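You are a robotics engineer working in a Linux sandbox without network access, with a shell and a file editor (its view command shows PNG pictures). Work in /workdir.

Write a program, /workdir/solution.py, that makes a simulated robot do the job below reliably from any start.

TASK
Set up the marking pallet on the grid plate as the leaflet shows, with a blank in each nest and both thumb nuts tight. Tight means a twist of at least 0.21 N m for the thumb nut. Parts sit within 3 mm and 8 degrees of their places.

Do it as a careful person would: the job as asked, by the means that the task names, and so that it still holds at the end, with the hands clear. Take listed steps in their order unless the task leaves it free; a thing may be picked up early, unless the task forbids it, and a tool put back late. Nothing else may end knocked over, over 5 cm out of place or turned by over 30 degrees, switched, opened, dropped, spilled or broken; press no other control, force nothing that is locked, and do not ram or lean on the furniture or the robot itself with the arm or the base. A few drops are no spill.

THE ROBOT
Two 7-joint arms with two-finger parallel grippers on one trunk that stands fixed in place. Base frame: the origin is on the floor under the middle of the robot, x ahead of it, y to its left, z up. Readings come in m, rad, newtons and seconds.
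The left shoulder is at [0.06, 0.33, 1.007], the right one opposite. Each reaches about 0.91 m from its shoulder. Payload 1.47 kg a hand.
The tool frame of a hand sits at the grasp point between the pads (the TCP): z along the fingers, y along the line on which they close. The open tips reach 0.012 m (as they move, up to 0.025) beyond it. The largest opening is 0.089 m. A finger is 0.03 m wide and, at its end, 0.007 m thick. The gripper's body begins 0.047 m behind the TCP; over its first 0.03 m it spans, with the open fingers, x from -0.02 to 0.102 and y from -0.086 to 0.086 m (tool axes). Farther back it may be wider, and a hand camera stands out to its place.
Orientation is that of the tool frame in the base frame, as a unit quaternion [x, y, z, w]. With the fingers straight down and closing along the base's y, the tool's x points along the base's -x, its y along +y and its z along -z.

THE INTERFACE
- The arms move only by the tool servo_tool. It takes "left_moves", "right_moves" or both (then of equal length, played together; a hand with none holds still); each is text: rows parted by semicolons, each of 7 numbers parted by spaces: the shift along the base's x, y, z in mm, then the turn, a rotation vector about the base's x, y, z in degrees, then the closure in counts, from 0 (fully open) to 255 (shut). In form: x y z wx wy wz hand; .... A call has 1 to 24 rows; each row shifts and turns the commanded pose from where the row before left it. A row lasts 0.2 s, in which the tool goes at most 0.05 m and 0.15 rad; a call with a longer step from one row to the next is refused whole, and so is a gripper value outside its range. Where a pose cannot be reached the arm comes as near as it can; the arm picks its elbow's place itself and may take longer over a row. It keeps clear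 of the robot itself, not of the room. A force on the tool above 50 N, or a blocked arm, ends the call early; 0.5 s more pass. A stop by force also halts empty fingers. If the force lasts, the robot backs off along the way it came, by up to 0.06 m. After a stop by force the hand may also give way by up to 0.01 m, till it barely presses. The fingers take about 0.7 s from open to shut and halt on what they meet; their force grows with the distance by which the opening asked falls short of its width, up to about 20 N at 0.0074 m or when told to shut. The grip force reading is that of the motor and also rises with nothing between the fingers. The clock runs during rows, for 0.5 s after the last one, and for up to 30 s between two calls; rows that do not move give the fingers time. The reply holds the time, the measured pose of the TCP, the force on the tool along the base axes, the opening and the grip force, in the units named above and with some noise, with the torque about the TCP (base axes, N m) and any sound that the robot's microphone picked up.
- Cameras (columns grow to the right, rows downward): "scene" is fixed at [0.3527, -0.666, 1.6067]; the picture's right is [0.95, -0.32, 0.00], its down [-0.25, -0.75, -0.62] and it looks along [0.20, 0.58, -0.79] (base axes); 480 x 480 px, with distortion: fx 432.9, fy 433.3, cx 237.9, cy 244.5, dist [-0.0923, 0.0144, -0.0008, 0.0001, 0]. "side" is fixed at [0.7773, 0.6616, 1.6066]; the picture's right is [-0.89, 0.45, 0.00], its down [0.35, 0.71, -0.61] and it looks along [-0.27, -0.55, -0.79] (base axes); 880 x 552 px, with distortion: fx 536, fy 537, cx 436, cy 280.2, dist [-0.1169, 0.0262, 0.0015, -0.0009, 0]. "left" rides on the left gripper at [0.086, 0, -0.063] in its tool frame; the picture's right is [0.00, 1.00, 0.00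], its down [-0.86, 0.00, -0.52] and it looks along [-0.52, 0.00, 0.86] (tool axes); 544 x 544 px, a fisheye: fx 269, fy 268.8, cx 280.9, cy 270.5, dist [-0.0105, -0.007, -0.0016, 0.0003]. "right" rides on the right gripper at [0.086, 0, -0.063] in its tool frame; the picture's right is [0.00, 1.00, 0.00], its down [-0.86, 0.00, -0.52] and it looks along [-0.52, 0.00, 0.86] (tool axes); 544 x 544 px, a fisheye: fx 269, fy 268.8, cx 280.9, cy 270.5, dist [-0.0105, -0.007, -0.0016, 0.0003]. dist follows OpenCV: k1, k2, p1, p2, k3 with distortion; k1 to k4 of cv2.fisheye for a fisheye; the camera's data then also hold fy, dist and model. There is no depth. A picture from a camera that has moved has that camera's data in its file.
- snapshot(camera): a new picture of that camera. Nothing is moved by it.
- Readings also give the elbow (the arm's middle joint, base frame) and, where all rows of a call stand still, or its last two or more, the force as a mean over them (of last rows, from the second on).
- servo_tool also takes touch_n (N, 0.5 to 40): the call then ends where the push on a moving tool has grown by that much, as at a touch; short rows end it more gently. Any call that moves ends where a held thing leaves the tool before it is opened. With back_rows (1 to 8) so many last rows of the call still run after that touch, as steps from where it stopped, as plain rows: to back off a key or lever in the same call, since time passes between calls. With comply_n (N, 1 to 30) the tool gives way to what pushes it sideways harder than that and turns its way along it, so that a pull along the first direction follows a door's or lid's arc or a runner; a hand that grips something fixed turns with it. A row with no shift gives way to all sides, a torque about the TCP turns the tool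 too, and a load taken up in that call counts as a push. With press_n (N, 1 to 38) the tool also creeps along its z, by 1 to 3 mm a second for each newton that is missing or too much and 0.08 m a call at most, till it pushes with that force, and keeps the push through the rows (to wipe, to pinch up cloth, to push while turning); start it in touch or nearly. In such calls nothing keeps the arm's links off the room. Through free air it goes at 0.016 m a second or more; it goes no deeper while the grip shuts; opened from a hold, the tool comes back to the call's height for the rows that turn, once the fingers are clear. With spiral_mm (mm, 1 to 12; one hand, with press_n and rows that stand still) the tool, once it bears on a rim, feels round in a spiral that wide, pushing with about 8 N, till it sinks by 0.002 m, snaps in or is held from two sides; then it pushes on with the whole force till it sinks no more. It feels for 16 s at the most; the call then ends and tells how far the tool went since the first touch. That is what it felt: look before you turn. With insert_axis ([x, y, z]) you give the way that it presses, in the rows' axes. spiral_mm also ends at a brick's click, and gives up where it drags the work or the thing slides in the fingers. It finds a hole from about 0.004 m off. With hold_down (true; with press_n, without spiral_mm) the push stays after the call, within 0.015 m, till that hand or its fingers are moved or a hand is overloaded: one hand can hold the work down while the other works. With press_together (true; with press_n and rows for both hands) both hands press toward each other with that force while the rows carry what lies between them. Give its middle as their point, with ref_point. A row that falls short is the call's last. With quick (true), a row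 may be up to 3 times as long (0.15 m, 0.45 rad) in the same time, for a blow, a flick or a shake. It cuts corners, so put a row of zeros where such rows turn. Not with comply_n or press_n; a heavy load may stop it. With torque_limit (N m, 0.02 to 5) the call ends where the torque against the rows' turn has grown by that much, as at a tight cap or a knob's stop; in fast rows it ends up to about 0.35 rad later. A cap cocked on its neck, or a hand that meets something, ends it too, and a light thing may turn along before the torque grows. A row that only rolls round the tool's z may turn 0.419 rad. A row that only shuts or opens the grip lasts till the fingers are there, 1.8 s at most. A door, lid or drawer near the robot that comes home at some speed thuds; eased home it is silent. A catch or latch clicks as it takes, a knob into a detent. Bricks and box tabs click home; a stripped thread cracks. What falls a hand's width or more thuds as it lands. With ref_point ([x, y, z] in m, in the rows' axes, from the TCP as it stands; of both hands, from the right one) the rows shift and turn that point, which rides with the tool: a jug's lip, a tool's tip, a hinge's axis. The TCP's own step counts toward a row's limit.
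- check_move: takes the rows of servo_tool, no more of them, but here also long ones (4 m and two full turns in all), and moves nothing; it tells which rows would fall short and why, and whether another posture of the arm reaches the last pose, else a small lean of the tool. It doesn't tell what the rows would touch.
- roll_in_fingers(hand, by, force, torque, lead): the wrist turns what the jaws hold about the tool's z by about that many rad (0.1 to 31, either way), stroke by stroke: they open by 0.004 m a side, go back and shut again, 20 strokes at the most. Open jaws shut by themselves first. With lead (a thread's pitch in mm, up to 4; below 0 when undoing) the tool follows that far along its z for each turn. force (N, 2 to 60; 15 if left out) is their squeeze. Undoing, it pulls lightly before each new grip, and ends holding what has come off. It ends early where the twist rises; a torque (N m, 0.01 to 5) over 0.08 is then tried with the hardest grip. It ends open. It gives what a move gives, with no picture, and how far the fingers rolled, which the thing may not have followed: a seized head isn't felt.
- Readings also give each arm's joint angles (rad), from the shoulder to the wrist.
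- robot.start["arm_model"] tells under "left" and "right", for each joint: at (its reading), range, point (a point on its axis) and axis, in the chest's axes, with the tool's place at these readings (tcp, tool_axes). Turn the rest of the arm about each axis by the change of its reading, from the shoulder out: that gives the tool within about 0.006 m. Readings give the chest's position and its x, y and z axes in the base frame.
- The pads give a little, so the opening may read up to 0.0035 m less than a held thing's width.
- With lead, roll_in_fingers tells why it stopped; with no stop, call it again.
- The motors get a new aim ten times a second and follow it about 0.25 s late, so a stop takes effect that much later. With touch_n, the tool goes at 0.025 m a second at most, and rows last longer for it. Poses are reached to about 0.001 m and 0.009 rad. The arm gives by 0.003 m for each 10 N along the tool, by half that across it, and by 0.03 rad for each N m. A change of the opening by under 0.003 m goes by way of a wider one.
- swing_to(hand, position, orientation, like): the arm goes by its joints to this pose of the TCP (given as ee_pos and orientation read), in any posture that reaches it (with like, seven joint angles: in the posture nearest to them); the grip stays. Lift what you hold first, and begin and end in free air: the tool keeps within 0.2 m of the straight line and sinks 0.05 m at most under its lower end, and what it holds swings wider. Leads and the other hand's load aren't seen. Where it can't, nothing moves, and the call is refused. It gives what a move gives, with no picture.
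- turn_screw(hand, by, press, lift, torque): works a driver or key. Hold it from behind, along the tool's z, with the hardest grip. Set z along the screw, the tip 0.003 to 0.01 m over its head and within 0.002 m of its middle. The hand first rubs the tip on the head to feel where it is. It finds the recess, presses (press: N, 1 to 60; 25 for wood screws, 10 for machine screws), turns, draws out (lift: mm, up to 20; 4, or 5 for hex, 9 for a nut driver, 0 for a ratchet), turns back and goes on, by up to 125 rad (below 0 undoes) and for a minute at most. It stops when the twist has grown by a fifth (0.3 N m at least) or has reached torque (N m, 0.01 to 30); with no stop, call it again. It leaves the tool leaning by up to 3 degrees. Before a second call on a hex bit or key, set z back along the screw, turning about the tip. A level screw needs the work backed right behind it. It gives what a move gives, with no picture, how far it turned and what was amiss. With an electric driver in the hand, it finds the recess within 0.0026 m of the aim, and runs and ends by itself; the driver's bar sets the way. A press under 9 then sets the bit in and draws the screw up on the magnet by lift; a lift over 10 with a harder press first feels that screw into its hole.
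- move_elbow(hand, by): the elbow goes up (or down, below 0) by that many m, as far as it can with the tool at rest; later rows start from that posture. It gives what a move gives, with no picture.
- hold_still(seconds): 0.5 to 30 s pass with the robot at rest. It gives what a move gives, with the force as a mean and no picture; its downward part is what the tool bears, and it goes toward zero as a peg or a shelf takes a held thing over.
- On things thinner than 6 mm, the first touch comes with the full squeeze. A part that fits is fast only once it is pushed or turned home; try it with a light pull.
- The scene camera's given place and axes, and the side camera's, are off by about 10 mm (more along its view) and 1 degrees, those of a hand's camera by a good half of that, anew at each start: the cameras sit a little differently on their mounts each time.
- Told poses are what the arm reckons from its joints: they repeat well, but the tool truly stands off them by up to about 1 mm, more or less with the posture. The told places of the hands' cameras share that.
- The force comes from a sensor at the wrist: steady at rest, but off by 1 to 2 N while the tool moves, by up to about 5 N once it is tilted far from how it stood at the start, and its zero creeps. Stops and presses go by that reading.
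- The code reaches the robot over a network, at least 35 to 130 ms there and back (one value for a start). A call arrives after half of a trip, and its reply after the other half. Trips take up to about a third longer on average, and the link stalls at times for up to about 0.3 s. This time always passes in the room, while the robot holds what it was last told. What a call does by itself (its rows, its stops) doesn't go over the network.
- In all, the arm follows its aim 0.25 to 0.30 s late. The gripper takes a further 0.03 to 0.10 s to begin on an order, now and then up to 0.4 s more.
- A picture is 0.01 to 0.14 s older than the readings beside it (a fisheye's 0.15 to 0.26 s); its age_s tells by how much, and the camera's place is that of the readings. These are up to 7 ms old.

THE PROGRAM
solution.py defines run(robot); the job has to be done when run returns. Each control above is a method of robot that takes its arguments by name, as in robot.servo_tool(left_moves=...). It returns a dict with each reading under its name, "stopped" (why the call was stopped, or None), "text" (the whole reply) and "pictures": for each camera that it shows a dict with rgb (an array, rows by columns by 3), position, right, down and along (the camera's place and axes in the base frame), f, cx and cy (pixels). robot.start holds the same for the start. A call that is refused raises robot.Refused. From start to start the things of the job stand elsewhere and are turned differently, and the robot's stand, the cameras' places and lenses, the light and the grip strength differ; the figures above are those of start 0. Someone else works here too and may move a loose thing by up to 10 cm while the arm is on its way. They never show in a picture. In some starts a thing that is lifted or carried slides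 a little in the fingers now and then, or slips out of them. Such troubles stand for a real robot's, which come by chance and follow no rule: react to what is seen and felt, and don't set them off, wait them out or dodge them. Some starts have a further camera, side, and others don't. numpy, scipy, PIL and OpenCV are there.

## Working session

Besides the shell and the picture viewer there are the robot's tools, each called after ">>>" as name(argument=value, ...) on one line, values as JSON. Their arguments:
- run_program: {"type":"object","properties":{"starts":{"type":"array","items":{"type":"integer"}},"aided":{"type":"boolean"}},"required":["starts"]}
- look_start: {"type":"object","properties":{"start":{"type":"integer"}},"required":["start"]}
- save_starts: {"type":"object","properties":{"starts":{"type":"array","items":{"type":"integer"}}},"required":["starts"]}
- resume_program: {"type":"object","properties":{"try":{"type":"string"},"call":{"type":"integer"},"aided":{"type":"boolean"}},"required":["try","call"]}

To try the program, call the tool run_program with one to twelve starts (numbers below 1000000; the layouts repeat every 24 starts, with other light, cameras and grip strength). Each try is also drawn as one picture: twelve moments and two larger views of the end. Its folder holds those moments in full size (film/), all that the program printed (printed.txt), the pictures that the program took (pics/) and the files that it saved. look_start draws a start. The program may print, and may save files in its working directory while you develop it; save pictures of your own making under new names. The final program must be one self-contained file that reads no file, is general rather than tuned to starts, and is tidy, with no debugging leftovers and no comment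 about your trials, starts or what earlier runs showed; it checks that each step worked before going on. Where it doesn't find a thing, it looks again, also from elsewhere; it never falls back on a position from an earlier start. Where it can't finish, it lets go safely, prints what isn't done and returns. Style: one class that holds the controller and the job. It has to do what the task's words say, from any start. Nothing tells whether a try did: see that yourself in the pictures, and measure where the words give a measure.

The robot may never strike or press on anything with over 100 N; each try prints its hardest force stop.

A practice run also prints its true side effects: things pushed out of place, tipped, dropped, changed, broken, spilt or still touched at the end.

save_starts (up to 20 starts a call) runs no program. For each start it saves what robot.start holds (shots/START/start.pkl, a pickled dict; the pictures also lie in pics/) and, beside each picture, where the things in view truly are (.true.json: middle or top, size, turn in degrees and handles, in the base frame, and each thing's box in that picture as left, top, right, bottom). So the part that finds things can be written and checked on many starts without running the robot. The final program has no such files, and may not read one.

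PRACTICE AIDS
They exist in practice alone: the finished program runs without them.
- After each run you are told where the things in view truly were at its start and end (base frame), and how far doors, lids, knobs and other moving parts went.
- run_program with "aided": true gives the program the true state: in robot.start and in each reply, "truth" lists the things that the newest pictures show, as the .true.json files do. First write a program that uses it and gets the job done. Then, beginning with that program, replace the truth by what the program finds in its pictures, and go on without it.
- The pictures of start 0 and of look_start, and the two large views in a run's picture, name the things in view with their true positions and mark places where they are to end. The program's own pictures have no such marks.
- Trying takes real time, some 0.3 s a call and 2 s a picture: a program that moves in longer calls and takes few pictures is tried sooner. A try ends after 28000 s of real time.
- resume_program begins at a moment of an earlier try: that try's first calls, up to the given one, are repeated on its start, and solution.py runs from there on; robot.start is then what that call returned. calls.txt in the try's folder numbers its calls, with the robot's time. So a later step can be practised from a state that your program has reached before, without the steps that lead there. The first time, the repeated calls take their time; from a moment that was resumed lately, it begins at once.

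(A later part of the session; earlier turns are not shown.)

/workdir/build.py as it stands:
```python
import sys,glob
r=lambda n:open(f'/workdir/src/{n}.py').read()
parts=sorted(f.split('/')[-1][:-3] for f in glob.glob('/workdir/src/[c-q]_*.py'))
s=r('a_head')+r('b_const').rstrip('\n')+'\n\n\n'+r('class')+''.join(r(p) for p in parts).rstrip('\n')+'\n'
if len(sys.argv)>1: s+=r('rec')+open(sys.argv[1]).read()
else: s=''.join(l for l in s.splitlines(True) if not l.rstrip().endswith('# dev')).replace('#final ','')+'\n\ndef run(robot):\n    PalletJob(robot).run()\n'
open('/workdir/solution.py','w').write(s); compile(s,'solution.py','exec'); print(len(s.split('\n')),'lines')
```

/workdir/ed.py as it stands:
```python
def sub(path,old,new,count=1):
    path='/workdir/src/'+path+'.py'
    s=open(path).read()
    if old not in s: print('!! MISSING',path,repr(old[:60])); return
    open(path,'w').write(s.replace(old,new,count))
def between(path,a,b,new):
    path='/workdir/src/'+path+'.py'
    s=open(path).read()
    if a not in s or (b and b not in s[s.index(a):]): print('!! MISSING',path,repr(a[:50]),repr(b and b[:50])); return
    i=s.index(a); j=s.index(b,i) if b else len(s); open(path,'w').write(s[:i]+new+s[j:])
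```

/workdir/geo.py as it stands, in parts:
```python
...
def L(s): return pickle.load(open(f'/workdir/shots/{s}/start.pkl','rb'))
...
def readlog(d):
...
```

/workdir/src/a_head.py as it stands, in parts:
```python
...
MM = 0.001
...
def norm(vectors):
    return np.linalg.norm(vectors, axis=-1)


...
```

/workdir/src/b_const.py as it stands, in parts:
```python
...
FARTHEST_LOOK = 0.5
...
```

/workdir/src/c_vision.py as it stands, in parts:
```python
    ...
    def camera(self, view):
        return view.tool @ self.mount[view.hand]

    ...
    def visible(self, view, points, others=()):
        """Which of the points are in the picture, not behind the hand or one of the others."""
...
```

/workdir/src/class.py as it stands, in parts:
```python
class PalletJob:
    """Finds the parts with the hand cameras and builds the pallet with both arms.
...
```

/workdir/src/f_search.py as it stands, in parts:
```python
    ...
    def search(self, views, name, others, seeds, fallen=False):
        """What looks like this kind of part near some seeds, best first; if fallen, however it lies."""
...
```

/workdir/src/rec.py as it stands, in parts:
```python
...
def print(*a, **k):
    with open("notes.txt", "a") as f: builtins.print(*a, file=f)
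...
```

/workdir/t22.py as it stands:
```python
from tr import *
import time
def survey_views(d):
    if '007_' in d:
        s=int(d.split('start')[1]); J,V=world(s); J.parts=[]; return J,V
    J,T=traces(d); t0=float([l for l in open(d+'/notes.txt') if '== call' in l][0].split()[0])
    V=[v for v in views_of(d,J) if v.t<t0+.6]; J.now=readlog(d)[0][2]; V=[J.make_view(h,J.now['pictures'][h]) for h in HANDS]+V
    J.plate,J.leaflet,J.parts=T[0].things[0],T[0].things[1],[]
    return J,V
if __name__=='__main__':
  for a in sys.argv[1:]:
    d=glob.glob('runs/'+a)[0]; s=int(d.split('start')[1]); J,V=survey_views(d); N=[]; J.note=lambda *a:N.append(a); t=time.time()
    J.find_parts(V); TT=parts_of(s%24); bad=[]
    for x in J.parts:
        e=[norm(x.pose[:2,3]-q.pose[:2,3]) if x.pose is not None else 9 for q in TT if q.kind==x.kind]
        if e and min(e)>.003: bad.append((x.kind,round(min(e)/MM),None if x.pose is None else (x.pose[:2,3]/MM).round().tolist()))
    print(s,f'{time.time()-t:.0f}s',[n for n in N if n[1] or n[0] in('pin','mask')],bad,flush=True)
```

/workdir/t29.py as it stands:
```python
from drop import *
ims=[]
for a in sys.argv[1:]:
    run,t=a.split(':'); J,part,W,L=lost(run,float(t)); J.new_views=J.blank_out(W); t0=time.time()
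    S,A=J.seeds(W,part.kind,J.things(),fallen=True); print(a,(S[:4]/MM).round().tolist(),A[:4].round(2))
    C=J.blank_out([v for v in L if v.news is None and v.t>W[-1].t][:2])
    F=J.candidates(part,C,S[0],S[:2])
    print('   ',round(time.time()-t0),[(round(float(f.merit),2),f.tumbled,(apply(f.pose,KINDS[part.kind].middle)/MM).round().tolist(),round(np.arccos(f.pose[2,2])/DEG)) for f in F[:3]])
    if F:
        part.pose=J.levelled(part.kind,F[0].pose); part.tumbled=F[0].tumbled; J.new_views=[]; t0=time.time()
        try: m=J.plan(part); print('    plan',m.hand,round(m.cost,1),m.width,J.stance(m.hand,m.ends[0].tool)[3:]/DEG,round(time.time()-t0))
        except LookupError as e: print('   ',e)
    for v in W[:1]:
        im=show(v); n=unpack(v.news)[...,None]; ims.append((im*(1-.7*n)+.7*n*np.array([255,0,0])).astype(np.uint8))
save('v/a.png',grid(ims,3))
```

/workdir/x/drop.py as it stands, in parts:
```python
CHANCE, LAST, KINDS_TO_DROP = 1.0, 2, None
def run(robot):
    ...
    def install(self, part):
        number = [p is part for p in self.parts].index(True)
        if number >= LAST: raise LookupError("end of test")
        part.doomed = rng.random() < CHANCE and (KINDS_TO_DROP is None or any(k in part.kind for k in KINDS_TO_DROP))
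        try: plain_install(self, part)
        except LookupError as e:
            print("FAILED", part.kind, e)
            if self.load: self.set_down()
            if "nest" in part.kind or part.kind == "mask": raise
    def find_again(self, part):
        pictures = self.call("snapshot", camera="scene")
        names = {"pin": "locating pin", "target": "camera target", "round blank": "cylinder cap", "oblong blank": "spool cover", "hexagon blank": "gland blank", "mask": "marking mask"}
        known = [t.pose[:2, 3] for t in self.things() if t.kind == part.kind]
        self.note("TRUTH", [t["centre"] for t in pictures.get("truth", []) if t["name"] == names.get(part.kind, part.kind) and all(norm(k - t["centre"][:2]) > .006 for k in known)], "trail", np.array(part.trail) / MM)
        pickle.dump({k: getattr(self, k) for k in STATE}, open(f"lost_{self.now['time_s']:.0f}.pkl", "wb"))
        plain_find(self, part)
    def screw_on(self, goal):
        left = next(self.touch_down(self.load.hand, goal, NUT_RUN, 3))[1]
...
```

View /workdir/v/a.png

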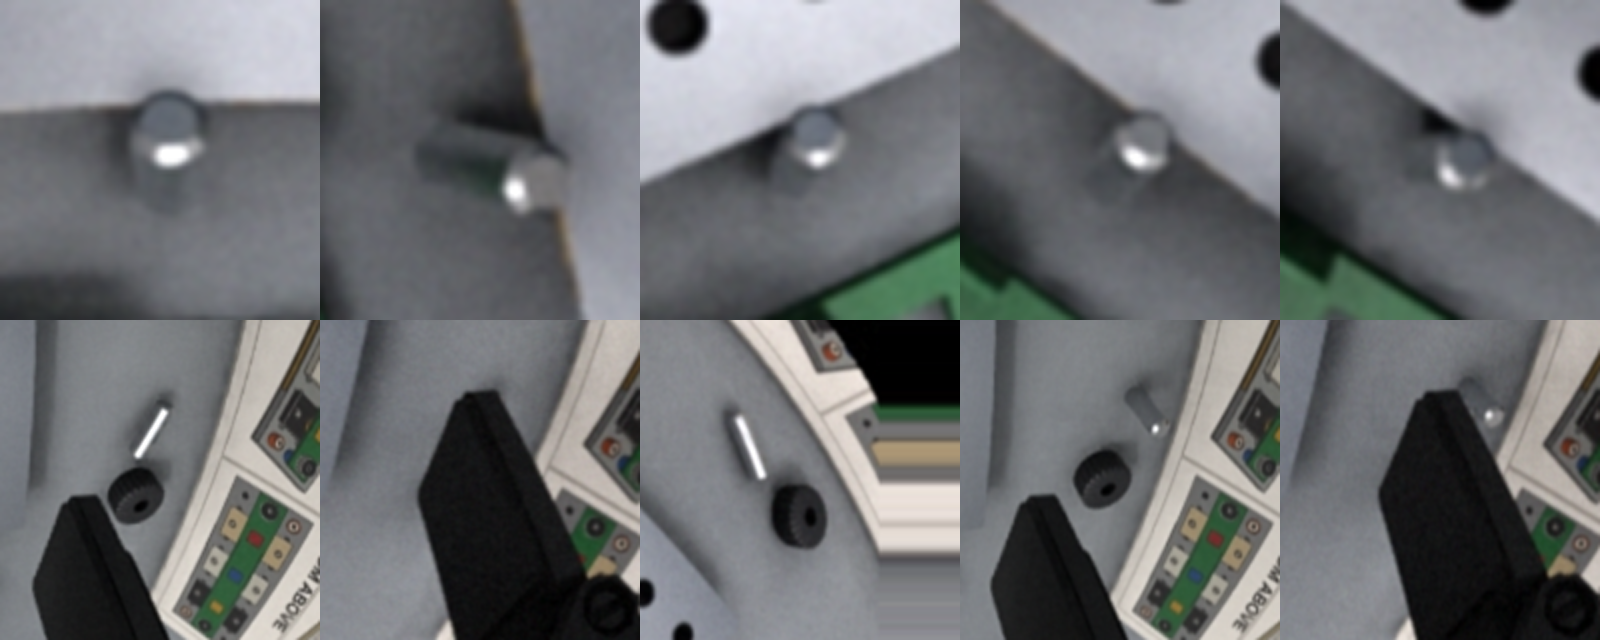

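```bash
cd /workdir; python - <<'E'
from ed import *
between('f_search','        probes = point + 0.012','    def shifted_outlines','''        probes = point + 0.012 * np.array([(0, 0, 0.5), (1, 1, 0), (1, -1, 0), (-1, 1, 0), (-1, -1, 0)])
        views = [view for view in views if norm(point - self.camera(view)[:3, 3]) < FARTHEST_LOOK]
        costs = [norm(point - self.camera(view)[:3, 3]) / (self.visible(view, probes, others).mean() ** 2 + 1e-6)
                 for view in views]
        return [views[index] for index in np.argsort(costs)[:count] if costs[index] < min(2 * min(costs), 2.0)]

''')
E
python t29.py 021_start11:127 021_start1:126; python t22.py 020_start121 020_start122 020_start139 020_start130; sed -i 's/^CHANCE, LAST, KINDS_TO_DROP = .*/CHANCE, LAST, KINDS_TO_DROP = 0.55, 19, None/' x/drop.py; python - <<'E'
s=open('/workdir/x/drop.py').read()
s=s.replace('''        if number >= LAST: raise''','''        if number >= LAST or self.now["time_s"] > 1700: raise''').replace('''part.doomed = rng.random() < CHANCE and''','''part.doomed = rng.random() < (CHANCE * .7 if part.kind == "pin" else CHANCE) and''')
s=s.replace('''"trail", np.array(part.trail) / MM)''','''"trail", (np.array(part.trail) / MM).round().tolist())''')
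s=s.replace('''        plain_find(self, part)
''','''        self.deadline = self.now["time_s"] + 260
        try: plain_find(self, part)
        finally: self.deadline = 1e9
    plain_snapshot = PalletJob.snapshot
    def snapshot(self, hand):
        if self.now["time_s"] > getattr(self, "deadline", 1e9): raise LookupError("search cut short")
        return plain_snapshot(self, hand)
    PalletJob.snapshot = snapshot
''')
open('/workdir/x/drop.py','w').write(s)
E
python build.py x/drop.py
```

```text
021_start11:127 [[600.0, 90.0, 747.0], [475.0, -132.0, 747.0], [430.0, 348.0, 747.0], [580.0, -17.0, 747.0]] [0.49 0.08 0.08 0.08]
    2 [(0.29, True, [602.0, 87.0, 755.0], 27)]
    plan left 7.1 0.01 [ 26.8 -20. ] 1
021_start1:126 [[535.0, 20.0, 747.0], [538.0, 38.0, 747.0], [503.0, -55.0, 747.0], [523.0, -372.0, 747.0]] [0.48 0.44 0.39 0.11]
    3 [(0.53, False, [536.0, 31.0, 745.0], 90)]
    plan left 44.1 0.03 [26.54  5.  ] 3
121 21s [('mask', False, [0.65]), ('pin', False, [0.49, 0.48, 0.45, 0.44, 0.43, 0.39, 0.21])] []
122 32s [('mask', False, [0.75]), ('target', True, [0.55, 0.39, 0.19]), ('pin', False, [0.47, 0.45, 0.41, 0.39, 0.38, 0.37, 0.2])] []
139 21s [('mask', False, [0.73]), ('pin', False, [0.47, 0.45, 0.44, 0.44, 0.44, 0.4, 0.28])] []
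130 25s [('mask', False, [0.71]), ('pin', False, [0.47, 0.43, 0.42, 0.4, 0.36, 0.32, 0.26])] []
1863 lines
```

>>> run_program(starts=[3,4,6,9,12,14,16,17,20,22], aided=true)

```text
start 3: the program ran to its end; ended at 1379 s after 855 calls; force stops 0; side effects: none; picture: runs/022_start3/film.png
truly, at the start (base frame, m): grid plate middle [0.524, 0.05, 0.771], turned 116.0 degrees; locating pin middle [0.459, -0.208, 0.755], turned 26.0 degrees; locating pin middle [0.297, -0.132, 0.755], turned 36.0 degrees; locating pin middle [0.274, -0.204, 0.755], turned -158.0 degrees; locating pin middle [0.641, -0.149, 0.755], turned 10.0 degrees; locating pin middle [0.432, -0.254, 0.755], turned -134.0 degrees; locating pin middle [0.293, -0.017, 0.755], turned -54.0 degrees; camera target middle [0.513, -0.275, 0.753], turned -26.0 degrees; camera target middle [0.278, -0.059, 0.753], turned -49.0 degrees; round nest middle [0.588, 0.359, 0.747], turned 58.0 degrees; cylinder cap middle [0.304, 0.393, 0.75], turned -68.0 degrees; oblong nest middle [0.493, 0.502, 0.747], turned 113.0 degrees; spool cover middle [0.719, 0.389, 0.75], turned -156.0 degrees; hexagon nest middle [0.387, 0.471, 0.747], turned 9.0 degrees; gland blank middle [0.477, 0.368, 0.75], turned 152.0 degrees; marking mask middle [0.351, 0.053, 0.749], turned -93.0 degrees
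truly, at the end (base frame, m): grid plate middle [0.524, 0.05, 0.771], turned 116.0 degrees; locating pin middle [0.521, -0.035, 0.761], turned 149.0 degrees; locating pin middle [0.489, 0.032, 0.761], turned 82.0 degrees; locating pin middle [0.456, 0.1, 0.761], turned -42.0 degrees; locating pin middle [0.593, 0.0, 0.761], turned 59.0 degrees; locating pin middle [0.468, -0.119, 0.755], turned -104.0 degrees; locating pin middle [0.434, -0.05, 0.755], turned 121.0 degrees; camera target middle [0.543, -0.08, 0.76], turned 0.0 degrees; camera target middle [0.506, 0.18, 0.76], turned -113.0 degrees; round nest middle [0.558, -0.018, 0.767], turned -64.0 degrees; cylinder cap middle [0.558, -0.017, 0.777], turned -1.0 degrees; oblong nest middle [0.525, 0.05, 0.767], turned 116.0 degrees; spool cover middle [0.526, 0.05, 0.777], turned -64.0 degrees; hexagon nest middle [0.492, 0.117, 0.767], turned 116.0 degrees; gland blank middle [0.492, 0.116, 0.777], turned 176.0 degrees; marking mask middle [0.525, 0.05, 0.796], turned -64.0 degrees
Not done: pin, pin

start 4: the program ran to its end; ended at 1727 s after 1022 calls; force stops 0; side effects: none; picture: runs/022_start4/film.png
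truly, at the start (base frame, m): grid plate middle [0.662, 0.188, 0.771], turned -90.0 degrees; locating pin middle [0.659, -0.189, 0.755], turned 91.0 degrees; locating pin middle [0.552, 0.108, 0.755], turned -152.0 degrees; locating pin middle [0.539, 0.205, 0.755], turned -61.0 degrees; locating pin middle [0.592, 0.004, 0.755], turned -48.0 degrees; locating pin middle [0.729, -0.16, 0.755], turned 56.0 degrees; locating pin middle [0.623, -0.114, 0.755], turned 142.0 degrees; camera target middle [0.62, -0.185, 0.753], turned 146.0 degrees; camera target middle [0.498, 0.013, 0.753], turned -25.0 degrees; round nest middle [0.643, 0.489, 0.747], turned -87.0 degrees; cylinder cap middle [0.561, 0.595, 0.75], turned 148.0 degrees; oblong nest middle [0.513, 0.507, 0.747], turned -102.0 degrees; spool cover middle [0.727, 0.561, 0.75], turned 166.0 degrees; hexagon nest middle [0.776, 0.418, 0.747], turned 90.0 degrees; gland blank middle [0.529, 0.407, 0.75], turned -156.0 degrees; marking mask middle [0.474, 0.196, 0.749], turned 93.0 degrees
truly, at the end (base frame, m): grid plate middle [0.662, 0.188, 0.771], turned -90.0 degrees; locating pin middle [0.703, 0.112, 0.763], turned 101.0 degrees; locating pin middle [0.702, 0.263, 0.761], turned -122.0 degrees; locating pin middle [0.623, 0.263, 0.761], turned -107.0 degrees; locating pin middle [0.623, 0.188, 0.761], turned -32.0 degrees; locating pin middle [0.622, 0.113, 0.761], turned 85.0 degrees; locating pin middle [0.703, 0.188, 0.761], turned -172.0 degrees; camera target middle [0.623, 0.063, 0.76], turned 161.0 degrees; camera target middle [0.702, 0.313, 0.76], turned 40.0 degrees; round nest middle [0.663, 0.263, 0.767], turned -90.0 degrees; cylinder cap middle [0.561, 0.595, 0.75], turned 148.0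 degrees; oblong nest middle [0.663, 0.188, 0.767], turned -89.0 degrees; spool cover middle [0.727, 0.561, 0.75], turned 166.0 degrees; hexagon nest middle [0.702, 0.142, 0.775], turned 99.0 degrees; gland blank middle [0.529, 0.407, 0.75], turned -156.0 degrees; marking mask middle [0.474, 0.196, 0.749], turned 93.0 degrees
Not done: hexagon nest, round blank, oblong blank, hexagon blank, mask, nut, nut

start 6: the program ran to its end; ended at 1176 s after 680 calls; force stops 0; side effects: none; picture: runs/022_start6/film.png
truly, at the start (base frame, m): grid plate middle [0.592, 0.027, 0.771], turned -88.0 degrees; locating pin middle [0.688, -0.128, 0.755], turned -48.0 degrees; locating pin middle [0.387, -0.207, 0.755], turned 157.0 degrees; locating pin middle [0.372, 0.029, 0.755], turned 26.0 degrees; locating pin middle [0.431, -0.131, 0.755], turned -103.0 degrees; locating pin middle [0.693, -0.05, 0.755], turned -163.0 degrees; locating pin middle [0.499, -0.129, 0.755], turned 52.0 degrees; camera target middle [0.568, -0.403, 0.753], turned 131.0 degrees; camera target middle [0.669, -0.164, 0.753], turned -67.0 degrees; round nest middle [0.755, 0.348, 0.747], turned -162.0 degrees; cylinder cap middle [0.469, 0.229, 0.75], turned -51.0 degrees; oblong nest middle [0.598, 0.275, 0.747], turned -116.0 degrees; spool cover middle [0.481, 0.402, 0.75], turned 56.0 degrees; hexagon nest middle [0.71, 0.035, 0.747], turned 3.0 degrees; gland blank middle [0.396, 0.444, 0.75], turned 68.0 degrees; marking mask middle [0.432, 0.037, 0.749], turned -95.0 degrees
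truly, at the end (base frame, m): grid plate middle [0.592, 0.028, 0.771], turned -88.0 degrees; locating pin middle [0.632, 0.028, 0.761], turned -92.0 degrees; locating pin middle [0.634, -0.047, 0.761], turned 154.0 degrees; locating pin middle [0.55, 0.101, 0.761], turned 81.0 degrees; locating pin middle [0.554, -0.049, 0.761], turned -100.0 degrees; locating pin middle [0.63, 0.103, 0.761], turned -165.0 degrees; locating pin middle [0.552, 0.026, 0.761], turned -77.0 degrees; camera target middle [0.556, -0.098, 0.76], turned 178.0 degrees; camera target middle [0.629, 0.153, 0.76], turned -34.0 degrees; round nest middle [0.59, 0.102, 0.767], turned -88.0 degrees; cylinder cap middle [0.556, 0.15, 0.77], turned -92.0 degrees; oblong nest middle [0.592, 0.027, 0.767], turned -88.0 degrees; spool cover middle [0.593, 0.026, 0.777], turned 92.0 degrees; hexagon nest middle [0.595, -0.048, 0.767], turned 92.0 degrees; gland blank middle [0.595, -0.048, 0.777], turned 32.0 degrees; marking mask middle [0.592, 0.027, 0.796], turned -88.0 degrees
Not done: round blank

start 9: the program ran to its end; ended at 1709 s after 1104 calls; force stops 0; side effects: none; picture: runs/022_start9/film.png
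truly, at the start (base frame, m): grid plate middle [0.668, -0.041, 0.771], turned -90.0 degrees; locating pin middle [0.769, -0.036, 0.755], turned 75.0 degrees; locating pin middle [0.656, -0.294, 0.755], turned 114.0 degrees; locating pin middle [0.565, -0.443, 0.755], turned -32.0 degrees; locating pin middle [0.761, -0.121, 0.755], turned -150.0 degrees; locating pin middle [0.792, -0.103, 0.755], turned 178.0 degrees; locating pin middle [0.626, -0.392, 0.755], turned -155.0 degrees; camera target middle [0.532, -0.449, 0.753], turned -173.0 degrees; camera target middle [0.505, -0.186, 0.753], turned 178.0 degrees; round nest middle [0.606, 0.389, 0.747], turned 90.0 degrees; cylinder cap middle [0.496, 0.206, 0.75], turned 90.0 degrees; oblong nest middle [0.735, 0.378, 0.747], turned 41.0 degrees; spool cover middle [0.618, 0.154, 0.75], turned -104.0 degrees; hexagon nest middle [0.751, 0.266, 0.747], turned -82.0 degrees; gland blank middle [0.624, 0.268, 0.75], turned -142.0 degrees; marking mask middle [0.525, -0.007, 0.749], turned 95.0 degrees
truly, at the end (base frame, m): grid plate middle [0.668, -0.041, 0.771], turned -90.0 degrees; locating pin middle [0.709, -0.042, 0.761], turned -144.0 degrees; locating pin middle [0.709, -0.117, 0.761], turned 33.0 degrees; locating pin middle [0.629, -0.042, 0.761], turned -140.0 degrees; locating pin middle [0.709, 0.033, 0.761], turned -169.0 degrees; locating pin middle [0.628, -0.117, 0.761], turned -141.0 degrees; camera target middle [0.628, -0.166, 0.76], turned -137.0 degrees; camera target middle [0.708, 0.083, 0.76], turned 142.0 degrees; round nest middle [0.669, 0.033, 0.767], turned -90.0 degrees; cylinder cap middle [0.542, 0.221, 0.75], turned 171.0 degrees; oblong nest middle [0.669, -0.042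, 0.767], turned 90.0 degrees; spool cover middle [0.67, -0.041, 0.777], turned -90.0 degrees; hexagon nest middle [0.669, -0.117, 0.767], turned -90.0 degrees; gland blank middle [0.669, -0.117, 0.777], turned 150.0 degrees; marking mask middle [0.637, 0.015, 0.785], turned 64.0 degrees; mask spacer middle [0.669, 0.083, 0.774], turned 176.0 degrees
Not done: round blank, nut

start 12: the program ran to its end; ended at 1620 s after 1013 calls; force stops 0; side effects: none; picture: runs/022_start12/film.png
truly, at the start (base frame, m): grid plate middle [0.639, 0.095, 0.771], turned -90.0 degrees; locating pin middle [0.54, -0.09, 0.755], turned -173.0 degrees; locating pin middle [0.755, -0.131, 0.755], turned 110.0 degrees; locating pin middle [0.593, -0.089, 0.755], turned 171.0 degrees; locating pin middle [0.79, -0.222, 0.755], turned -144.0 degrees; locating pin middle [0.732, 0.132, 0.755], turned -132.0 degrees; locating pin middle [0.434, 0.142, 0.755], turned -82.0 degrees; camera target middle [0.707, -0.175, 0.753], turned -130.0 degrees; camera target middle [0.528, -0.306, 0.753], turned -108.0 degrees; round nest middle [0.73, 0.365, 0.747], turned 79.0 degrees; cylinder cap middle [0.543, 0.343, 0.75], turned 37.0 degrees; oblong nest middle [0.592, 0.441, 0.747], turned -121.0 degrees; spool cover middle [0.472, 0.396, 0.75], turned -36.0 degrees; hexagon nest middle [0.765, 0.213, 0.747], turned -17.0 degrees; gland blank middle [0.621, 0.292, 0.75], turned -154.0 degrees; marking mask middle [0.513, 0.153, 0.749], turned -83.0 degrees
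truly, at the end (base frame, m): grid plate middle [0.64, 0.095, 0.771], turned -90.0 degrees; locating pin middle [0.68, 0.095, 0.761], turned -124.0 degrees; locating pin middle [0.6, 0.02, 0.761], turned 123.0 degrees; locating pin middle [0.6, 0.095, 0.761], turned -124.0 degrees; locating pin middle [0.68, 0.02, 0.761], turned 62.0 degrees; locating pin middle [0.6, 0.17, 0.761], turned -18.0 degrees; locating pin middle [0.68, 0.17, 0.761], turned -66.0 degrees; camera target middle [0.68, 0.22, 0.76], turned 87.0 degrees; camera target middle [0.6, -0.029, 0.76], turned -109.0 degrees; round nest middle [0.64, 0.17, 0.767], turned 90.0 degrees; cylinder cap middle [0.64, 0.17, 0.777], turned 20.0 degrees; oblong nest middle [0.64, 0.094, 0.767], turned -90.0 degrees; spool cover middle [0.641, 0.094, 0.777], turned -90.0 degrees; hexagon nest middle [0.64, 0.019, 0.767], turned -90.0 degrees; gland blank middle [0.64, 0.019, 0.777], turned -150.0 degrees; marking mask middle [0.64, 0.095, 0.796], turned -90.0 degrees
The pallet is set up and both thumb nuts are tight.

start 14: the program ran to its end; ended at 1534 s after 928 calls; force stops 0; side effects: none; picture: runs/022_start14/film.png
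truly, at the start (base frame, m): grid plate middle [0.648, 0.14, 0.771], turned -90.0 degrees; locating pin middle [0.535, -0.013, 0.755], turned 43.0 degrees; locating pin middle [0.657, -0.102, 0.755], turned -69.0 degrees; locating pin middle [0.504, -0.27, 0.755], turned 13.0 degrees; locating pin middle [0.578, -0.088, 0.755], turned -84.0 degrees; locating pin middle [0.435, -0.209, 0.755], turned 112.0 degrees; locating pin middle [0.449, -0.021, 0.755], turned -69.0 degrees; camera target middle [0.62, -0.151, 0.753], turned -176.0 degrees; camera target middle [0.58, -0.228, 0.753], turned 117.0 degrees; round nest middle [0.669, 0.386, 0.747], turned -80.0 degrees; cylinder cap middle [0.572, 0.534, 0.75], turned -140.0 degrees; oblong nest middle [0.484, 0.472, 0.747], turned -21.0 degrees; spool cover middle [0.772, 0.291, 0.75], turned -15.0 degrees; hexagon nest middle [0.569, 0.403, 0.747], turned 1.0 degrees; gland blank middle [0.706, 0.526, 0.75], turned -178.0 degrees; marking mask middle [0.474, 0.195, 0.749], turned -94.0 degrees
truly, at the end (base frame, m): grid plate middle [0.648, 0.14, 0.771], turned -90.0 degrees; locating pin middle [0.609, 0.215, 0.761], turned 56.0 degrees; locating pin middle [0.689, 0.215, 0.761], turned -56.0 degrees; locating pin middle [0.688, 0.065, 0.761], turned 46.0 degrees; locating pin middle [0.689, 0.14, 0.761], turned -147.0 degrees; locating pin middle [0.609, 0.065, 0.761], turned 104.0 degrees; locating pin middle [0.609, 0.14, 0.761], turned -11.0 degrees; camera target middle [0.689, 0.265, 0.76], turned 63.0 degrees; camera target middle [0.608, 0.016, 0.76], turned 132.0 degrees; round nest middle [0.649, 0.215, 0.767], turned -90.0 degrees; cylinder cap middle [0.65, 0.215, 0.777], turned 157.0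 degrees; oblong nest middle [0.649, 0.14, 0.767], turned -90.0 degrees; spool cover middle [0.758, 0.185, 0.75], turned -176.0 degrees; hexagon nest middle [0.649, 0.065, 0.767], turned -90.0 degrees; gland blank middle [0.649, 0.065, 0.777], turned 91.0 degrees; marking mask middle [0.649, 0.14, 0.796], turned -90.0 degrees
Not done: oblong blank

start 16: the program ran to its end; ended at 998 s after 627 calls; force stops 0; side effects: none; picture: runs/022_start16/film.png
truly, at the start (base frame, m): grid plate middle [0.665, 0.06, 0.771], turned -92.0 degrees; locating pin middle [0.725, -0.197, 0.755], turned 94.0 degrees; locating pin middle [0.635, -0.252, 0.755], turned 18.0 degrees; locating pin middle [0.702, -0.142, 0.755], turned -165.0 degrees; locating pin middle [0.628, -0.188, 0.755], turned 135.0 degrees; locating pin middle [0.713, -0.293, 0.755], turned 135.0 degrees; locating pin middle [0.448, 0.154, 0.755], turned 11.0 degrees; camera target middle [0.671, -0.2, 0.753], turned 74.0 degrees; camera target middle [0.589, -0.158, 0.753], turned -88.0 degrees; round nest middle [0.634, 0.272, 0.747], turned -102.0 degrees; cylinder cap middle [0.653, 0.456, 0.75], turned 99.0 degrees; oblong nest middle [0.834, 0.411, 0.747], turned 77.0 degrees; spool cover middle [0.746, 0.333, 0.75], turned 122.0 degrees; hexagon nest middle [0.531, 0.373, 0.747], turned 89.0 degrees; gland blank middle [0.437, 0.446, 0.75], turned -139.0 degrees; marking mask middle [0.52, 0.139, 0.749], turned 84.0 degrees
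truly, at the end (base frame, m): grid plate middle [0.665, 0.06, 0.771], turned -92.0 degrees; locating pin middle [0.706, 0.058, 0.761], turned 101.0 degrees; locating pin middle [0.624, -0.015, 0.761], turned 32.0 degrees; locating pin middle [0.708, 0.133, 0.761], turned -149.0 degrees; locating pin middle [0.626, 0.061, 0.761], turned 178.0 degrees; locating pin middle [0.703, -0.017, 0.761], turned 166.0 degrees; locating pin middle [0.628, 0.135, 0.761], turned 179.0 degrees; camera target middle [0.622, -0.064, 0.76], turned 89.0 degrees; camera target middle [0.71, 0.183, 0.76], turned -60.0 degrees; round nest middle [0.669, 0.134, 0.767], turned -92.0 degrees; cylinder cap middle [0.669, 0.134, 0.777], turned -82.0 degrees; oblong nest middle [0.666, 0.059, 0.767], turned 88.0 degrees; spool cover middle [0.667, 0.059, 0.777], turned 88.0 degrees; hexagon nest middle [0.664, -0.016, 0.767], turned 88.0 degrees; gland blank middle [0.664, -0.017, 0.777], turned -151.0 degrees; marking mask middle [0.666, 0.059, 0.796], turned 88.0 degrees
The pallet is set up and both thumb nuts are tight.

start 17: the program ran to its end; ended at 1668 s after 1001 calls; force stops 0; side effects: none; picture: runs/022_start17/film.png
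truly, at the start (base frame, m): grid plate middle [0.651, 0.139, 0.771], turned -90.0 degrees; locating pin middle [0.569, -0.343, 0.755], turned -142.0 degrees; locating pin middle [0.599, -0.099, 0.755], turned 97.0 degrees; locating pin middle [0.708, -0.196, 0.755], turned -4.0 degrees; locating pin middle [0.656, -0.218, 0.755], turned 168.0 degrees; locating pin middle [0.457, -0.069, 0.755], turned 144.0 degrees; locating pin middle [0.704, -0.23, 0.755], turned 1.0 degrees; camera target middle [0.679, -0.16, 0.753], turned 10.0 degrees; camera target middle [0.578, -0.263, 0.753], turned 100.0 degrees; round nest middle [0.681, 0.378, 0.747], turned -65.0 degrees; cylinder cap middle [0.536, 0.272, 0.75], turned 157.0 degrees; oblong nest middle [0.747, 0.475, 0.747], turned -80.0 degrees; spool cover middle [0.477, 0.288, 0.75], turned -11.0 degrees; hexagon nest middle [0.775, 0.156, 0.747], turned 8.0 degrees; gland blank middle [0.534, 0.476, 0.75], turned 164.0 degrees; marking mask middle [0.524, 0.052, 0.749], turned -84.0 degrees
truly, at the end (base frame, m): grid plate middle [0.651, 0.14, 0.771], turned -90.0 degrees; locating pin middle [0.692, 0.065, 0.761], turned -111.0 degrees; locating pin middle [0.611, 0.139, 0.761], turned -14.0 degrees; locating pin middle [0.691, 0.14, 0.761], turned 57.0 degrees; locating pin middle [0.691, 0.215, 0.761], turned 174.0 degrees; locating pin middle [0.566, 0.354, 0.755], turned -109.0 degrees; camera target middle [0.691, 0.265, 0.76], turned -50.0 degrees; camera target middle [0.612, 0.015, 0.76], turned 127.0 degrees; round nest middle [0.65, 0.214, 0.767], turned -90.0 degrees; cylinder cap middle [0.651, 0.214, 0.777], turned 142.0 degrees; oblong nest middle [0.651, 0.139, 0.767], turned -89.0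 degrees; spool cover middle [0.651, 0.139, 0.777], turned -89.0 degrees; hexagon nest middle [0.652, 0.064, 0.767], turned 90.0 degrees; gland blank middle [0.652, 0.064, 0.777], turned 150.0 degrees; marking mask middle [0.651, 0.14, 0.796], turned -90.0 degrees; mask spacer middle [0.652, 0.264, 0.774], turned 108.0 degrees
Not done: pin

start 20: the program ran to its end; ended at 2947 s after 1807 calls; force stops 0; side effects: none; picture: runs/022_start20/film.png
truly, at the start (base frame, m): grid plate middle [0.622, 0.001, 0.771], turned -93.0 degrees; locating pin middle [0.507, -0.202, 0.755], turned -151.0 degrees; locating pin middle [0.745, -0.212, 0.755], turned -158.0 degrees; locating pin middle [0.585, -0.235, 0.755], turned 159.0 degrees; locating pin middle [0.562, -0.197, 0.755], turned -53.0 degrees; locating pin middle [0.69, -0.345, 0.755], turned 103.0 degrees; locating pin middle [0.473, -0.183, 0.755], turned -156.0 degrees; camera target middle [0.427, 0.075, 0.753], turned 79.0 degrees; camera target middle [0.729, -0.39, 0.753], turned 21.0 degrees; round nest middle [0.649, 0.255, 0.747], turned 15.0 degrees; cylinder cap middle [0.477, 0.277, 0.75], turned 178.0 degrees; oblong nest middle [0.644, 0.384, 0.747], turned 37.0 degrees; spool cover middle [0.505, 0.202, 0.75], turned -107.0 degrees; hexagon nest middle [0.774, 0.196, 0.747], turned -175.0 degrees; gland blank middle [0.569, 0.23, 0.75], turned 90.0 degrees; marking mask middle [0.493, -0.01, 0.749], turned -90.0 degrees
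truly, at the end (base frame, m): grid plate middle [0.622, 0.001, 0.771], turned -93.0 degrees; locating pin middle [0.579, -0.072, 0.761], turned 164.0 degrees; locating pin middle [0.666, 0.074, 0.761], turned -145.0 degrees; locating pin middle [0.663, -0.001, 0.761], turned 171.0 degrees; locating pin middle [0.586, 0.077, 0.761], turned -68.0 degrees; locating pin middle [0.747, -0.261, 0.745], turned 111.0 degrees; locating pin middle [0.583, 0.002, 0.761], turned -127.0 degrees; camera target middle [0.574, 0.162, 0.75], turned 114.0 degrees; camera target middle [0.577, -0.122, 0.76], turned 49.0 degrees; round nest middle [0.626, 0.076, 0.767], turned 88.0 degrees; cylinder cap middle [0.601, 0.124, 0.77], turned 171.0 degrees; oblong nest middle [0.623, 0.001, 0.767], turned 87.0 degrees; spool cover middle [0.624, 0.0, 0.777], turned -93.0 degrees; hexagon nest middle [0.62, -0.074, 0.767], turned -93.0 degrees; gland blank middle [0.586, 0.194, 0.75], turned -33.0 degrees; marking mask middle [0.493, -0.01, 0.749], turned -90.0 degrees
Not done: pin, target, round blank, hexagon blank, mask, nut, nut

start 22: the program ran to its end; ended at 952 s after 545 calls; force stops 0; side effects: none; picture: runs/022_start22/film.png
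truly, at the start (base frame, m): grid plate middle [0.739, 0.108, 0.771], turned -85.0 degrees; locating pin middle [0.643, 0.039, 0.755], turned 140.0 degrees; locating pin middle [0.615, 0.115, 0.755], turned 173.0 degrees; locating pin middle [0.58, -0.079, 0.755], turned -32.0 degrees; locating pin middle [0.489, -0.141, 0.755], turned 83.0 degrees; locating pin middle [0.728, -0.231, 0.755], turned -52.0 degrees; locating pin middle [0.566, -0.31, 0.755], turned 151.0 degrees; camera target middle [0.669, -0.079, 0.753], turned 178.0 degrees; camera target middle [0.876, -0.178, 0.753], turned 141.0 degrees; round nest middle [0.611, 0.343, 0.747], turned 162.0 degrees; cylinder cap middle [0.523, 0.327, 0.75], turned 62.0 degrees; oblong nest middle [0.753, 0.442, 0.747], turned 81.0 degrees; spool cover middle [0.593, 0.507, 0.75], turned 72.0 degrees; hexagon nest middle [0.754, 0.338, 0.747], turned -52.0 degrees; gland blank middle [0.612, 0.184, 0.75], turned -2.0 degrees; marking mask middle [0.543, 0.09, 0.749], turned -90.0 degrees
truly, at the end (base frame, m): grid plate middle [0.739, 0.108, 0.771], turned -85.0 degrees; locating pin middle [0.773, 0.186, 0.761], turned 148.0 degrees; locating pin middle [0.693, 0.179, 0.761], turned 176.0 degrees; locating pin middle [0.699, 0.105, 0.761], turned 5.0 degrees; locating pin middle [0.705, 0.03, 0.761], turned 132.0 degrees; locating pin middle [0.779, 0.111, 0.761], turned 115.0 degrees; locating pin middle [0.785, 0.036, 0.761], turned 154.0 degrees; camera target middle [0.769, 0.236, 0.76], turned -162.0 degrees; camera target middle [0.709, -0.019, 0.76], turned 146.0 degrees; round nest middle [0.718, 0.208, 0.785], turned 99.0 degrees; cylinder cap middle [0.523, 0.327, 0.75], turned 62.0 degrees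; oblong nest middle [0.753, 0.442, 0.747], turned 81.0 degrees; spool cover middle [0.593, 0.507, 0.75], turned 72.0 degrees; hexagon nest middle [0.754, 0.338, 0.747], turned -52.0 degrees; gland blank middle [0.612, 0.184, 0.75], turned -2.0 degrees; marking mask middle [0.543, 0.09, 0.749], turned -90.0 degrees
Not done: round nest, oblong nest, hexagon nest, round blank, oblong blank, hexagon blank, mask, nut, nut
```

```bash
cd /workdir; cat > ds.py <<'E'
import sys,glob,re
n=f=0
for d in sorted(glob.glob(f'runs/{sys.argv[1]}*')):
    out=[];cur=None
    for l in open(d+'/notes.txt'):
        w=l.split()
        if '== call' in l or l.startswith('END'):
            t=float(w[0]) if '==' in l else float(w[1])
            if cur and (cur['drop'] or cur['ev']):
                n+=cur['drop']; f+=bool(cur['fail'])
                if cur['fail'] or cur['ev'].count('c')+cur['ev'].count('w')+cur['ev'].count('m')+cur['ev'].count('i')+cur['ev'].count('n')>0 or t-cur['t']>160: out.append(f"{cur['kind']}@{cur['t']:.0f}+{t-cur['t']:.0f} {cur['ev']} {cur['fail']}")
                else: out.append('ok')
            cur=dict(t=t,kind='',drop=0,ev='',fail='')
        elif cur:
            if 'PICK' in l: cur['kind']=re.search(r'PICK (.*) (left|right)',l)[1]
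            if 'DROP' in l: cur['drop']=1
            for k,c in (('slipped','S'),('not close','c'),('not where','w'),('met some','m'),('not go in','i'),('not seen','n'),('anew','a'),("can't get",'r'),('fell short','f')):
                if k in l and not l.startswith('A view') and 'FAILED' not in l: cur['ev']+=c
            if 'FAILED' in l: cur['fail']='FAIL '+l.split(cur['kind'])[-1].strip()
    print(d[9:],'ok×%d'%out.count('ok'),' | '.join(o for o in out if o!='ok'))
print(n,'drops',f,'failed')
E
python ds.py 022
```

```text
start12 ok×10 pin@220+174 Sc  | pin@490+134 Sw  | oblong nest@1091+200 S 
start14 ok×7 pin@153+160 Sw  | oblong blank@1000+275 S FAIL search cut short | nut@1366+69 w 
start16 ok×7 round nest@543+68 w 
start17 ok×7 pin@289+166 Scm FAIL too many attempts failed | target@594+145 Sw  | hexagon nest@911+165 Sc  | oblong blank@1098+230 Sw 
start20 ok×4 pin@275+474 SSSmmmmmmwcm FAIL too many attempts failed | target@844+53 S FAIL no arm can grip it | hexagon nest@1034+257 Sc  | round blank@1291+175 S FAIL no arm can grip it | hexagon blank@1575+1368 Swwwwwcwc FAIL search cut short
start22 ok×5 round nest@664+288 S FAIL search cut short
start3 ok×8 pin@219+114 S FAIL too many attempts failed | nut@1116+263 S 
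start4 ok×5 spacer@464+396 Sm  | hexagon nest@1149+578 Sccc FAIL search cut short
start6 ok×6 pin@157+157 Sm  | round blank@718+56 S FAIL no arm can grip it
start9 ok×8 pin@168+172 S  | round blank@1024+396 iiiiiiiiii FAIL too many attempts failed | nut@1624+80 ii 
84 drops 11 failed
```

```bash
cd /workdir; cat > ep.py <<'E'
import sys,glob,re
for a in sys.argv[1:]:
    d,lo,hi=a.split(':'); t=0; print('==',a); last=''
    for l in open(glob.glob('runs/'+d)[0]+'/notes.txt'):
        w=l.split()
        if w and w[0].isdigit(): t=int(w[0])
        if float(lo)<=t<=float(hi) and w and not re.match(r' *\d+ +(==|again|plate|nest|stroke|range|PUT|seeds)',l) and not l.startswith(('  File','    ','Trace')):
            l=re.sub(r' +',' ',l.strip()).replace('tilt/twist ','').replace('the fingers ','')
            if 'check:' in l: l=l[:110]
            print(l[:150])
E
python ep.py 022_start17:300:456 022_start3:230:334 | awk '{k=$0; sub(/^[0-9]+ /,"",k); if(c[k]++<2) print}' | head -70
```

```text
== 022_start17:300:456
303 shut 10.1 miss [-0.2 0.5 -0.1] grip 28.2
305 DROP pin 8 13
pin: it slipped out of the fingers.
310 TRUTH [[0.663, -0.05, 0.745]] trail [[612.0, 64.0], [704.0, -230.0]]
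332 candidate [664.5 -49.2 745. ] up 0.0 False 0.59 0.61
332 PICK pin right [-28. 92.3] cost 13.9 gap 0.016 stage at [657.4 -36. 745. ]
337 see pin [0.5 0.6] -5.2 merit 0.31
343 shut 0.0 miss [ 0.8 -0.5 0.7] grip 22.4
pin: did not close on it.
346 TRUTH [[0.73, -0.038, 0.745]] trail [[657.0, -36.0]]
371 candidate [731.6 -36.2 745. ] up 0.0 False 0.61 0.63
371 PICK pin left [ 55. -30.5] cost 13.5 gap 0.016 stage at [723.8 -23.4 745. ]
382 see pin [ 0.5 -0. ] 0.3 merit 0.44
pin: met something on the way down.
387 PICK pin left [-28. 150.] cost 14.9 gap 0.016 stage at [724.2 -23.4 745. ]
395 see pin [2.1 0.5] -9.4 merit 0.27
400 shut 10.1 miss [-0.4 0.3 -0.6] grip 27.5
411 down [565.5 353.5 770. ] -1.0 0.0 [ 1. -0.2 1.5]
414 PICK pin left [ 0. -2.7] cost 1.5 gap 0.016 at [565.5 353.5 770. ]
418 see pin [ 0.7 -0.7] 0.0 merit 0.44
423 shut 10.1 miss [ 0.1 -0.5 -0.5] grip 27.8
424 check: left hand would fall short: row 7, 8, 9, 10 (row 7: joint 6 at its end (1 is at the shoulder); shor
pin: it found no way there; nothing moved.
427 check: left hand would fall short: row 7, 8, 9, 11 (row 7: joint 6 at its end (1 is at the shoulder); shor
pin: it found no way there; nothing moved.
429 check: left hand would fall short: row 7, 8, 9, 10 (row 7: joint 6 at its end (1 is at the shoulder); shor
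433 check: left hand would fall short: row 7, 8, 9, 10, 11 (row 7: joint 6 at its end (1 is at the shoulder); 
435 check: left hand would fall short: row 7, 8, 9, 10, 11 (row 7: joint 6 at its end (1 is at the shoulder); 
439 check: left hand would fall short: row 7, 8, 9, 11 (row 7: joint 6 at its end (1 is at the shoulder); shor
FAILED pin too many attempts failed
452 down [565.5 353.5 770. ] -1.0 0.0 [ 0.3 0.5 -0.1]
455 PICK pin right [20. 1.4] cost 3.3 gap 0.016 at [ 569. -342.8 740. ]
== 022_start3:230:334
234 TRUTH [[0.31, 0.001, 0.745]] trail [[560.0, 66.0], [293.0, -17.0]]
260 candidate [311.2 1.7 745. ] up 0.0 False 0.42 0.51
260 PICK pin right [-35. 115.5] cost 14.7 gap 0.016 stage at [296.5 4.2 745. ]
266 see pin [ 0.2 -1. ] 4.3 merit 0.29
272 shut 9.9 miss [-0.2 0. 0.5] grip 19.9
285 down [433.5 -50.5 740. ] 1.0 0.0 [ 0.2 0.6 -0.8]
288 PICK pin right [ 0. -6.8] cost 1.5 gap 0.016 at [433.5 -50.5 740. ]
292 see pin [-0.4 -0.2] 0.0 merit 0.49
297 shut 9.9 miss [ 0.2 -0.1 -1.3] grip 19.7
298 check: right hand would fall short: row 5, 6, 7 (row 5: the arm is stretched; short by 0.011 m and 0.017 r
301 check: right hand would fall short: row 5, 6, 7, 8 (row 5: joint 6 at its end (1 is at the shoulder); shor
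303 check: right hand would fall short: row 5, 6, 7, 8 (row 5: joint 6 at its end (1 is at the shoulder); shor
FAILED pin too many attempts failed
330 down [433.5 -50.5 740. ] 1.0 0.0 [ 0.5 -0.1 -0.3]
333 PICK pin right [ 0. -40.7] cost 1.6 gap 0.016 at [ 297.4 -131.5 740. ]
```

```bash
cd /workdir; cat > jt.py <<'E'
import sys
from geo import *
np.set_printoptions(suppress=True,precision=1,linewidth=200)
for a in sys.argv[1:]:
    d,h,lo,hi=a.split(':'); L=readlog(glob.glob('runs/'+d)[0]); last=None
    for i,(n,kw,r,t) in enumerate(L):
        if 'left_ee_pos' in r and float(lo)<=r['time_s']<=float(hi):
            j=np.array(r[h+'_joint angles'])
            if last is None or abs(j-last).max()>.3: print(i,n,round(r['time_s']),j,(np.array(r[h+'_ee_pos'])*1000).round()); last=j
print(np.array(L[0][2]['arm_model']['left']['range']).T)
E
python jt.py 022_start17:left:380:430 022_start3:right:255:305; grep -h "check:" runs/022_start17/notes.txt runs/022_start3/notes.txt | sed -n '1p;12p' | cut -c1-500; grep -c "check:" runs/022_*/notes.txt | tr '\n' ' '; grep -c "found no way" runs/02[02]_*/notes.txt | grep -v ":0"; grep swing runs/022_start3/calls.txt | head -3 | cut -c1-250;  cat runs/02[02]_*/calls.txt | grep -c swing_to
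```

```text
226 servo_tool 382 [-0.3  1.1  0.9  1.6  0.1 -0.  -1.1] [721. -19. 814.]
231 servo_tool 393 [ 0.7  1.2 -0.6  0.8  0.9  1.2  1.9] [725. -24. 817.]
232 servo_tool 395 [ 0.8  1.  -0.6  1.2  1.1  0.8  2. ] [726. -25. 815.]
238 servo_tool 407 [-0.1  0.8 -0.5  2.4 -1.  -1.3  0.2] [544. 366. 814.]
245 servo_tool 418 [ 0.4  1.  -1.   1.4 -2.3 -1.2  2.6] [566. 354. 830.]
251 servo_tool 427 [ 0.4  0.9 -1.1  1.  -2.4 -1.6  2.7] [566. 353. 980.]
151 servo_tool 260 [ 1.  -0.1 -0.1  2.5 -0.   0.7  0. ] [287. -30. 854.]
154 servo_tool 266 [ 1.1  0.1  0.1  2.5 -1.1  0.7 -0.9] [296.   4. 816.]
161 servo_tool 280 [ 2.2  0.6 -1.3  2.4  3.1  0.1 -2.3] [396. -42. 817.]
162 servo_tool 281 [ 2.3  1.  -1.2  2.3  3.1 -0.1 -1.6] [408. -50. 816.]
164 servo_tool 285 [ 2.2  1.2 -1.1  2.2  2.8 -0.1 -1.2] [407. -50. 770.]
168 servo_tool 292 [ 0.3  0.7  0.6  1.6  2.7 -1.  -2.7] [433. -50. 829.]
174 servo_tool 301 [ 0.1  0.6  0.9  1.3  2.7 -1.4 -2.7] [433. -51. 979.]
[[-3.1 -2.  -3.1 -0.1 -3.1 -1.7 -3.1]
 [ 3.1  2.1  3.1  3.2  3.1  3.1  3.1]]
 424   check: left hand would fall short: row 7, 8, 9, 10 (row 7: joint 6 at its end (1 is at the shoulder); short by 0.011 m and 0.017 rad; another posture of the arm reaches the last pose)
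 574   check: right hand would fall short: row 10, 11, 12 (row 10: joint 1 at its end (1 is at the shoulder); short by 0.021 m and 0.07 rad; another posture of the arm reaches the last pose)
runs/022_start12/notes.txt:0 runs/022_start14/notes.txt:0 runs/022_start16/notes.txt:0 runs/022_start17/notes.txt:12 runs/022_start20/notes.txt:7 runs/022_start22/notes.txt:0 runs/022_start3/notes.txt:27 runs/022_start4/notes.txt:0 runs/022_start6/notes.txt:0 runs/022_start9/notes.txt:0 runs/022_start17/notes.txt:10
runs/022_start3/notes.txt:26
308 490.3 s swing_to
12
```

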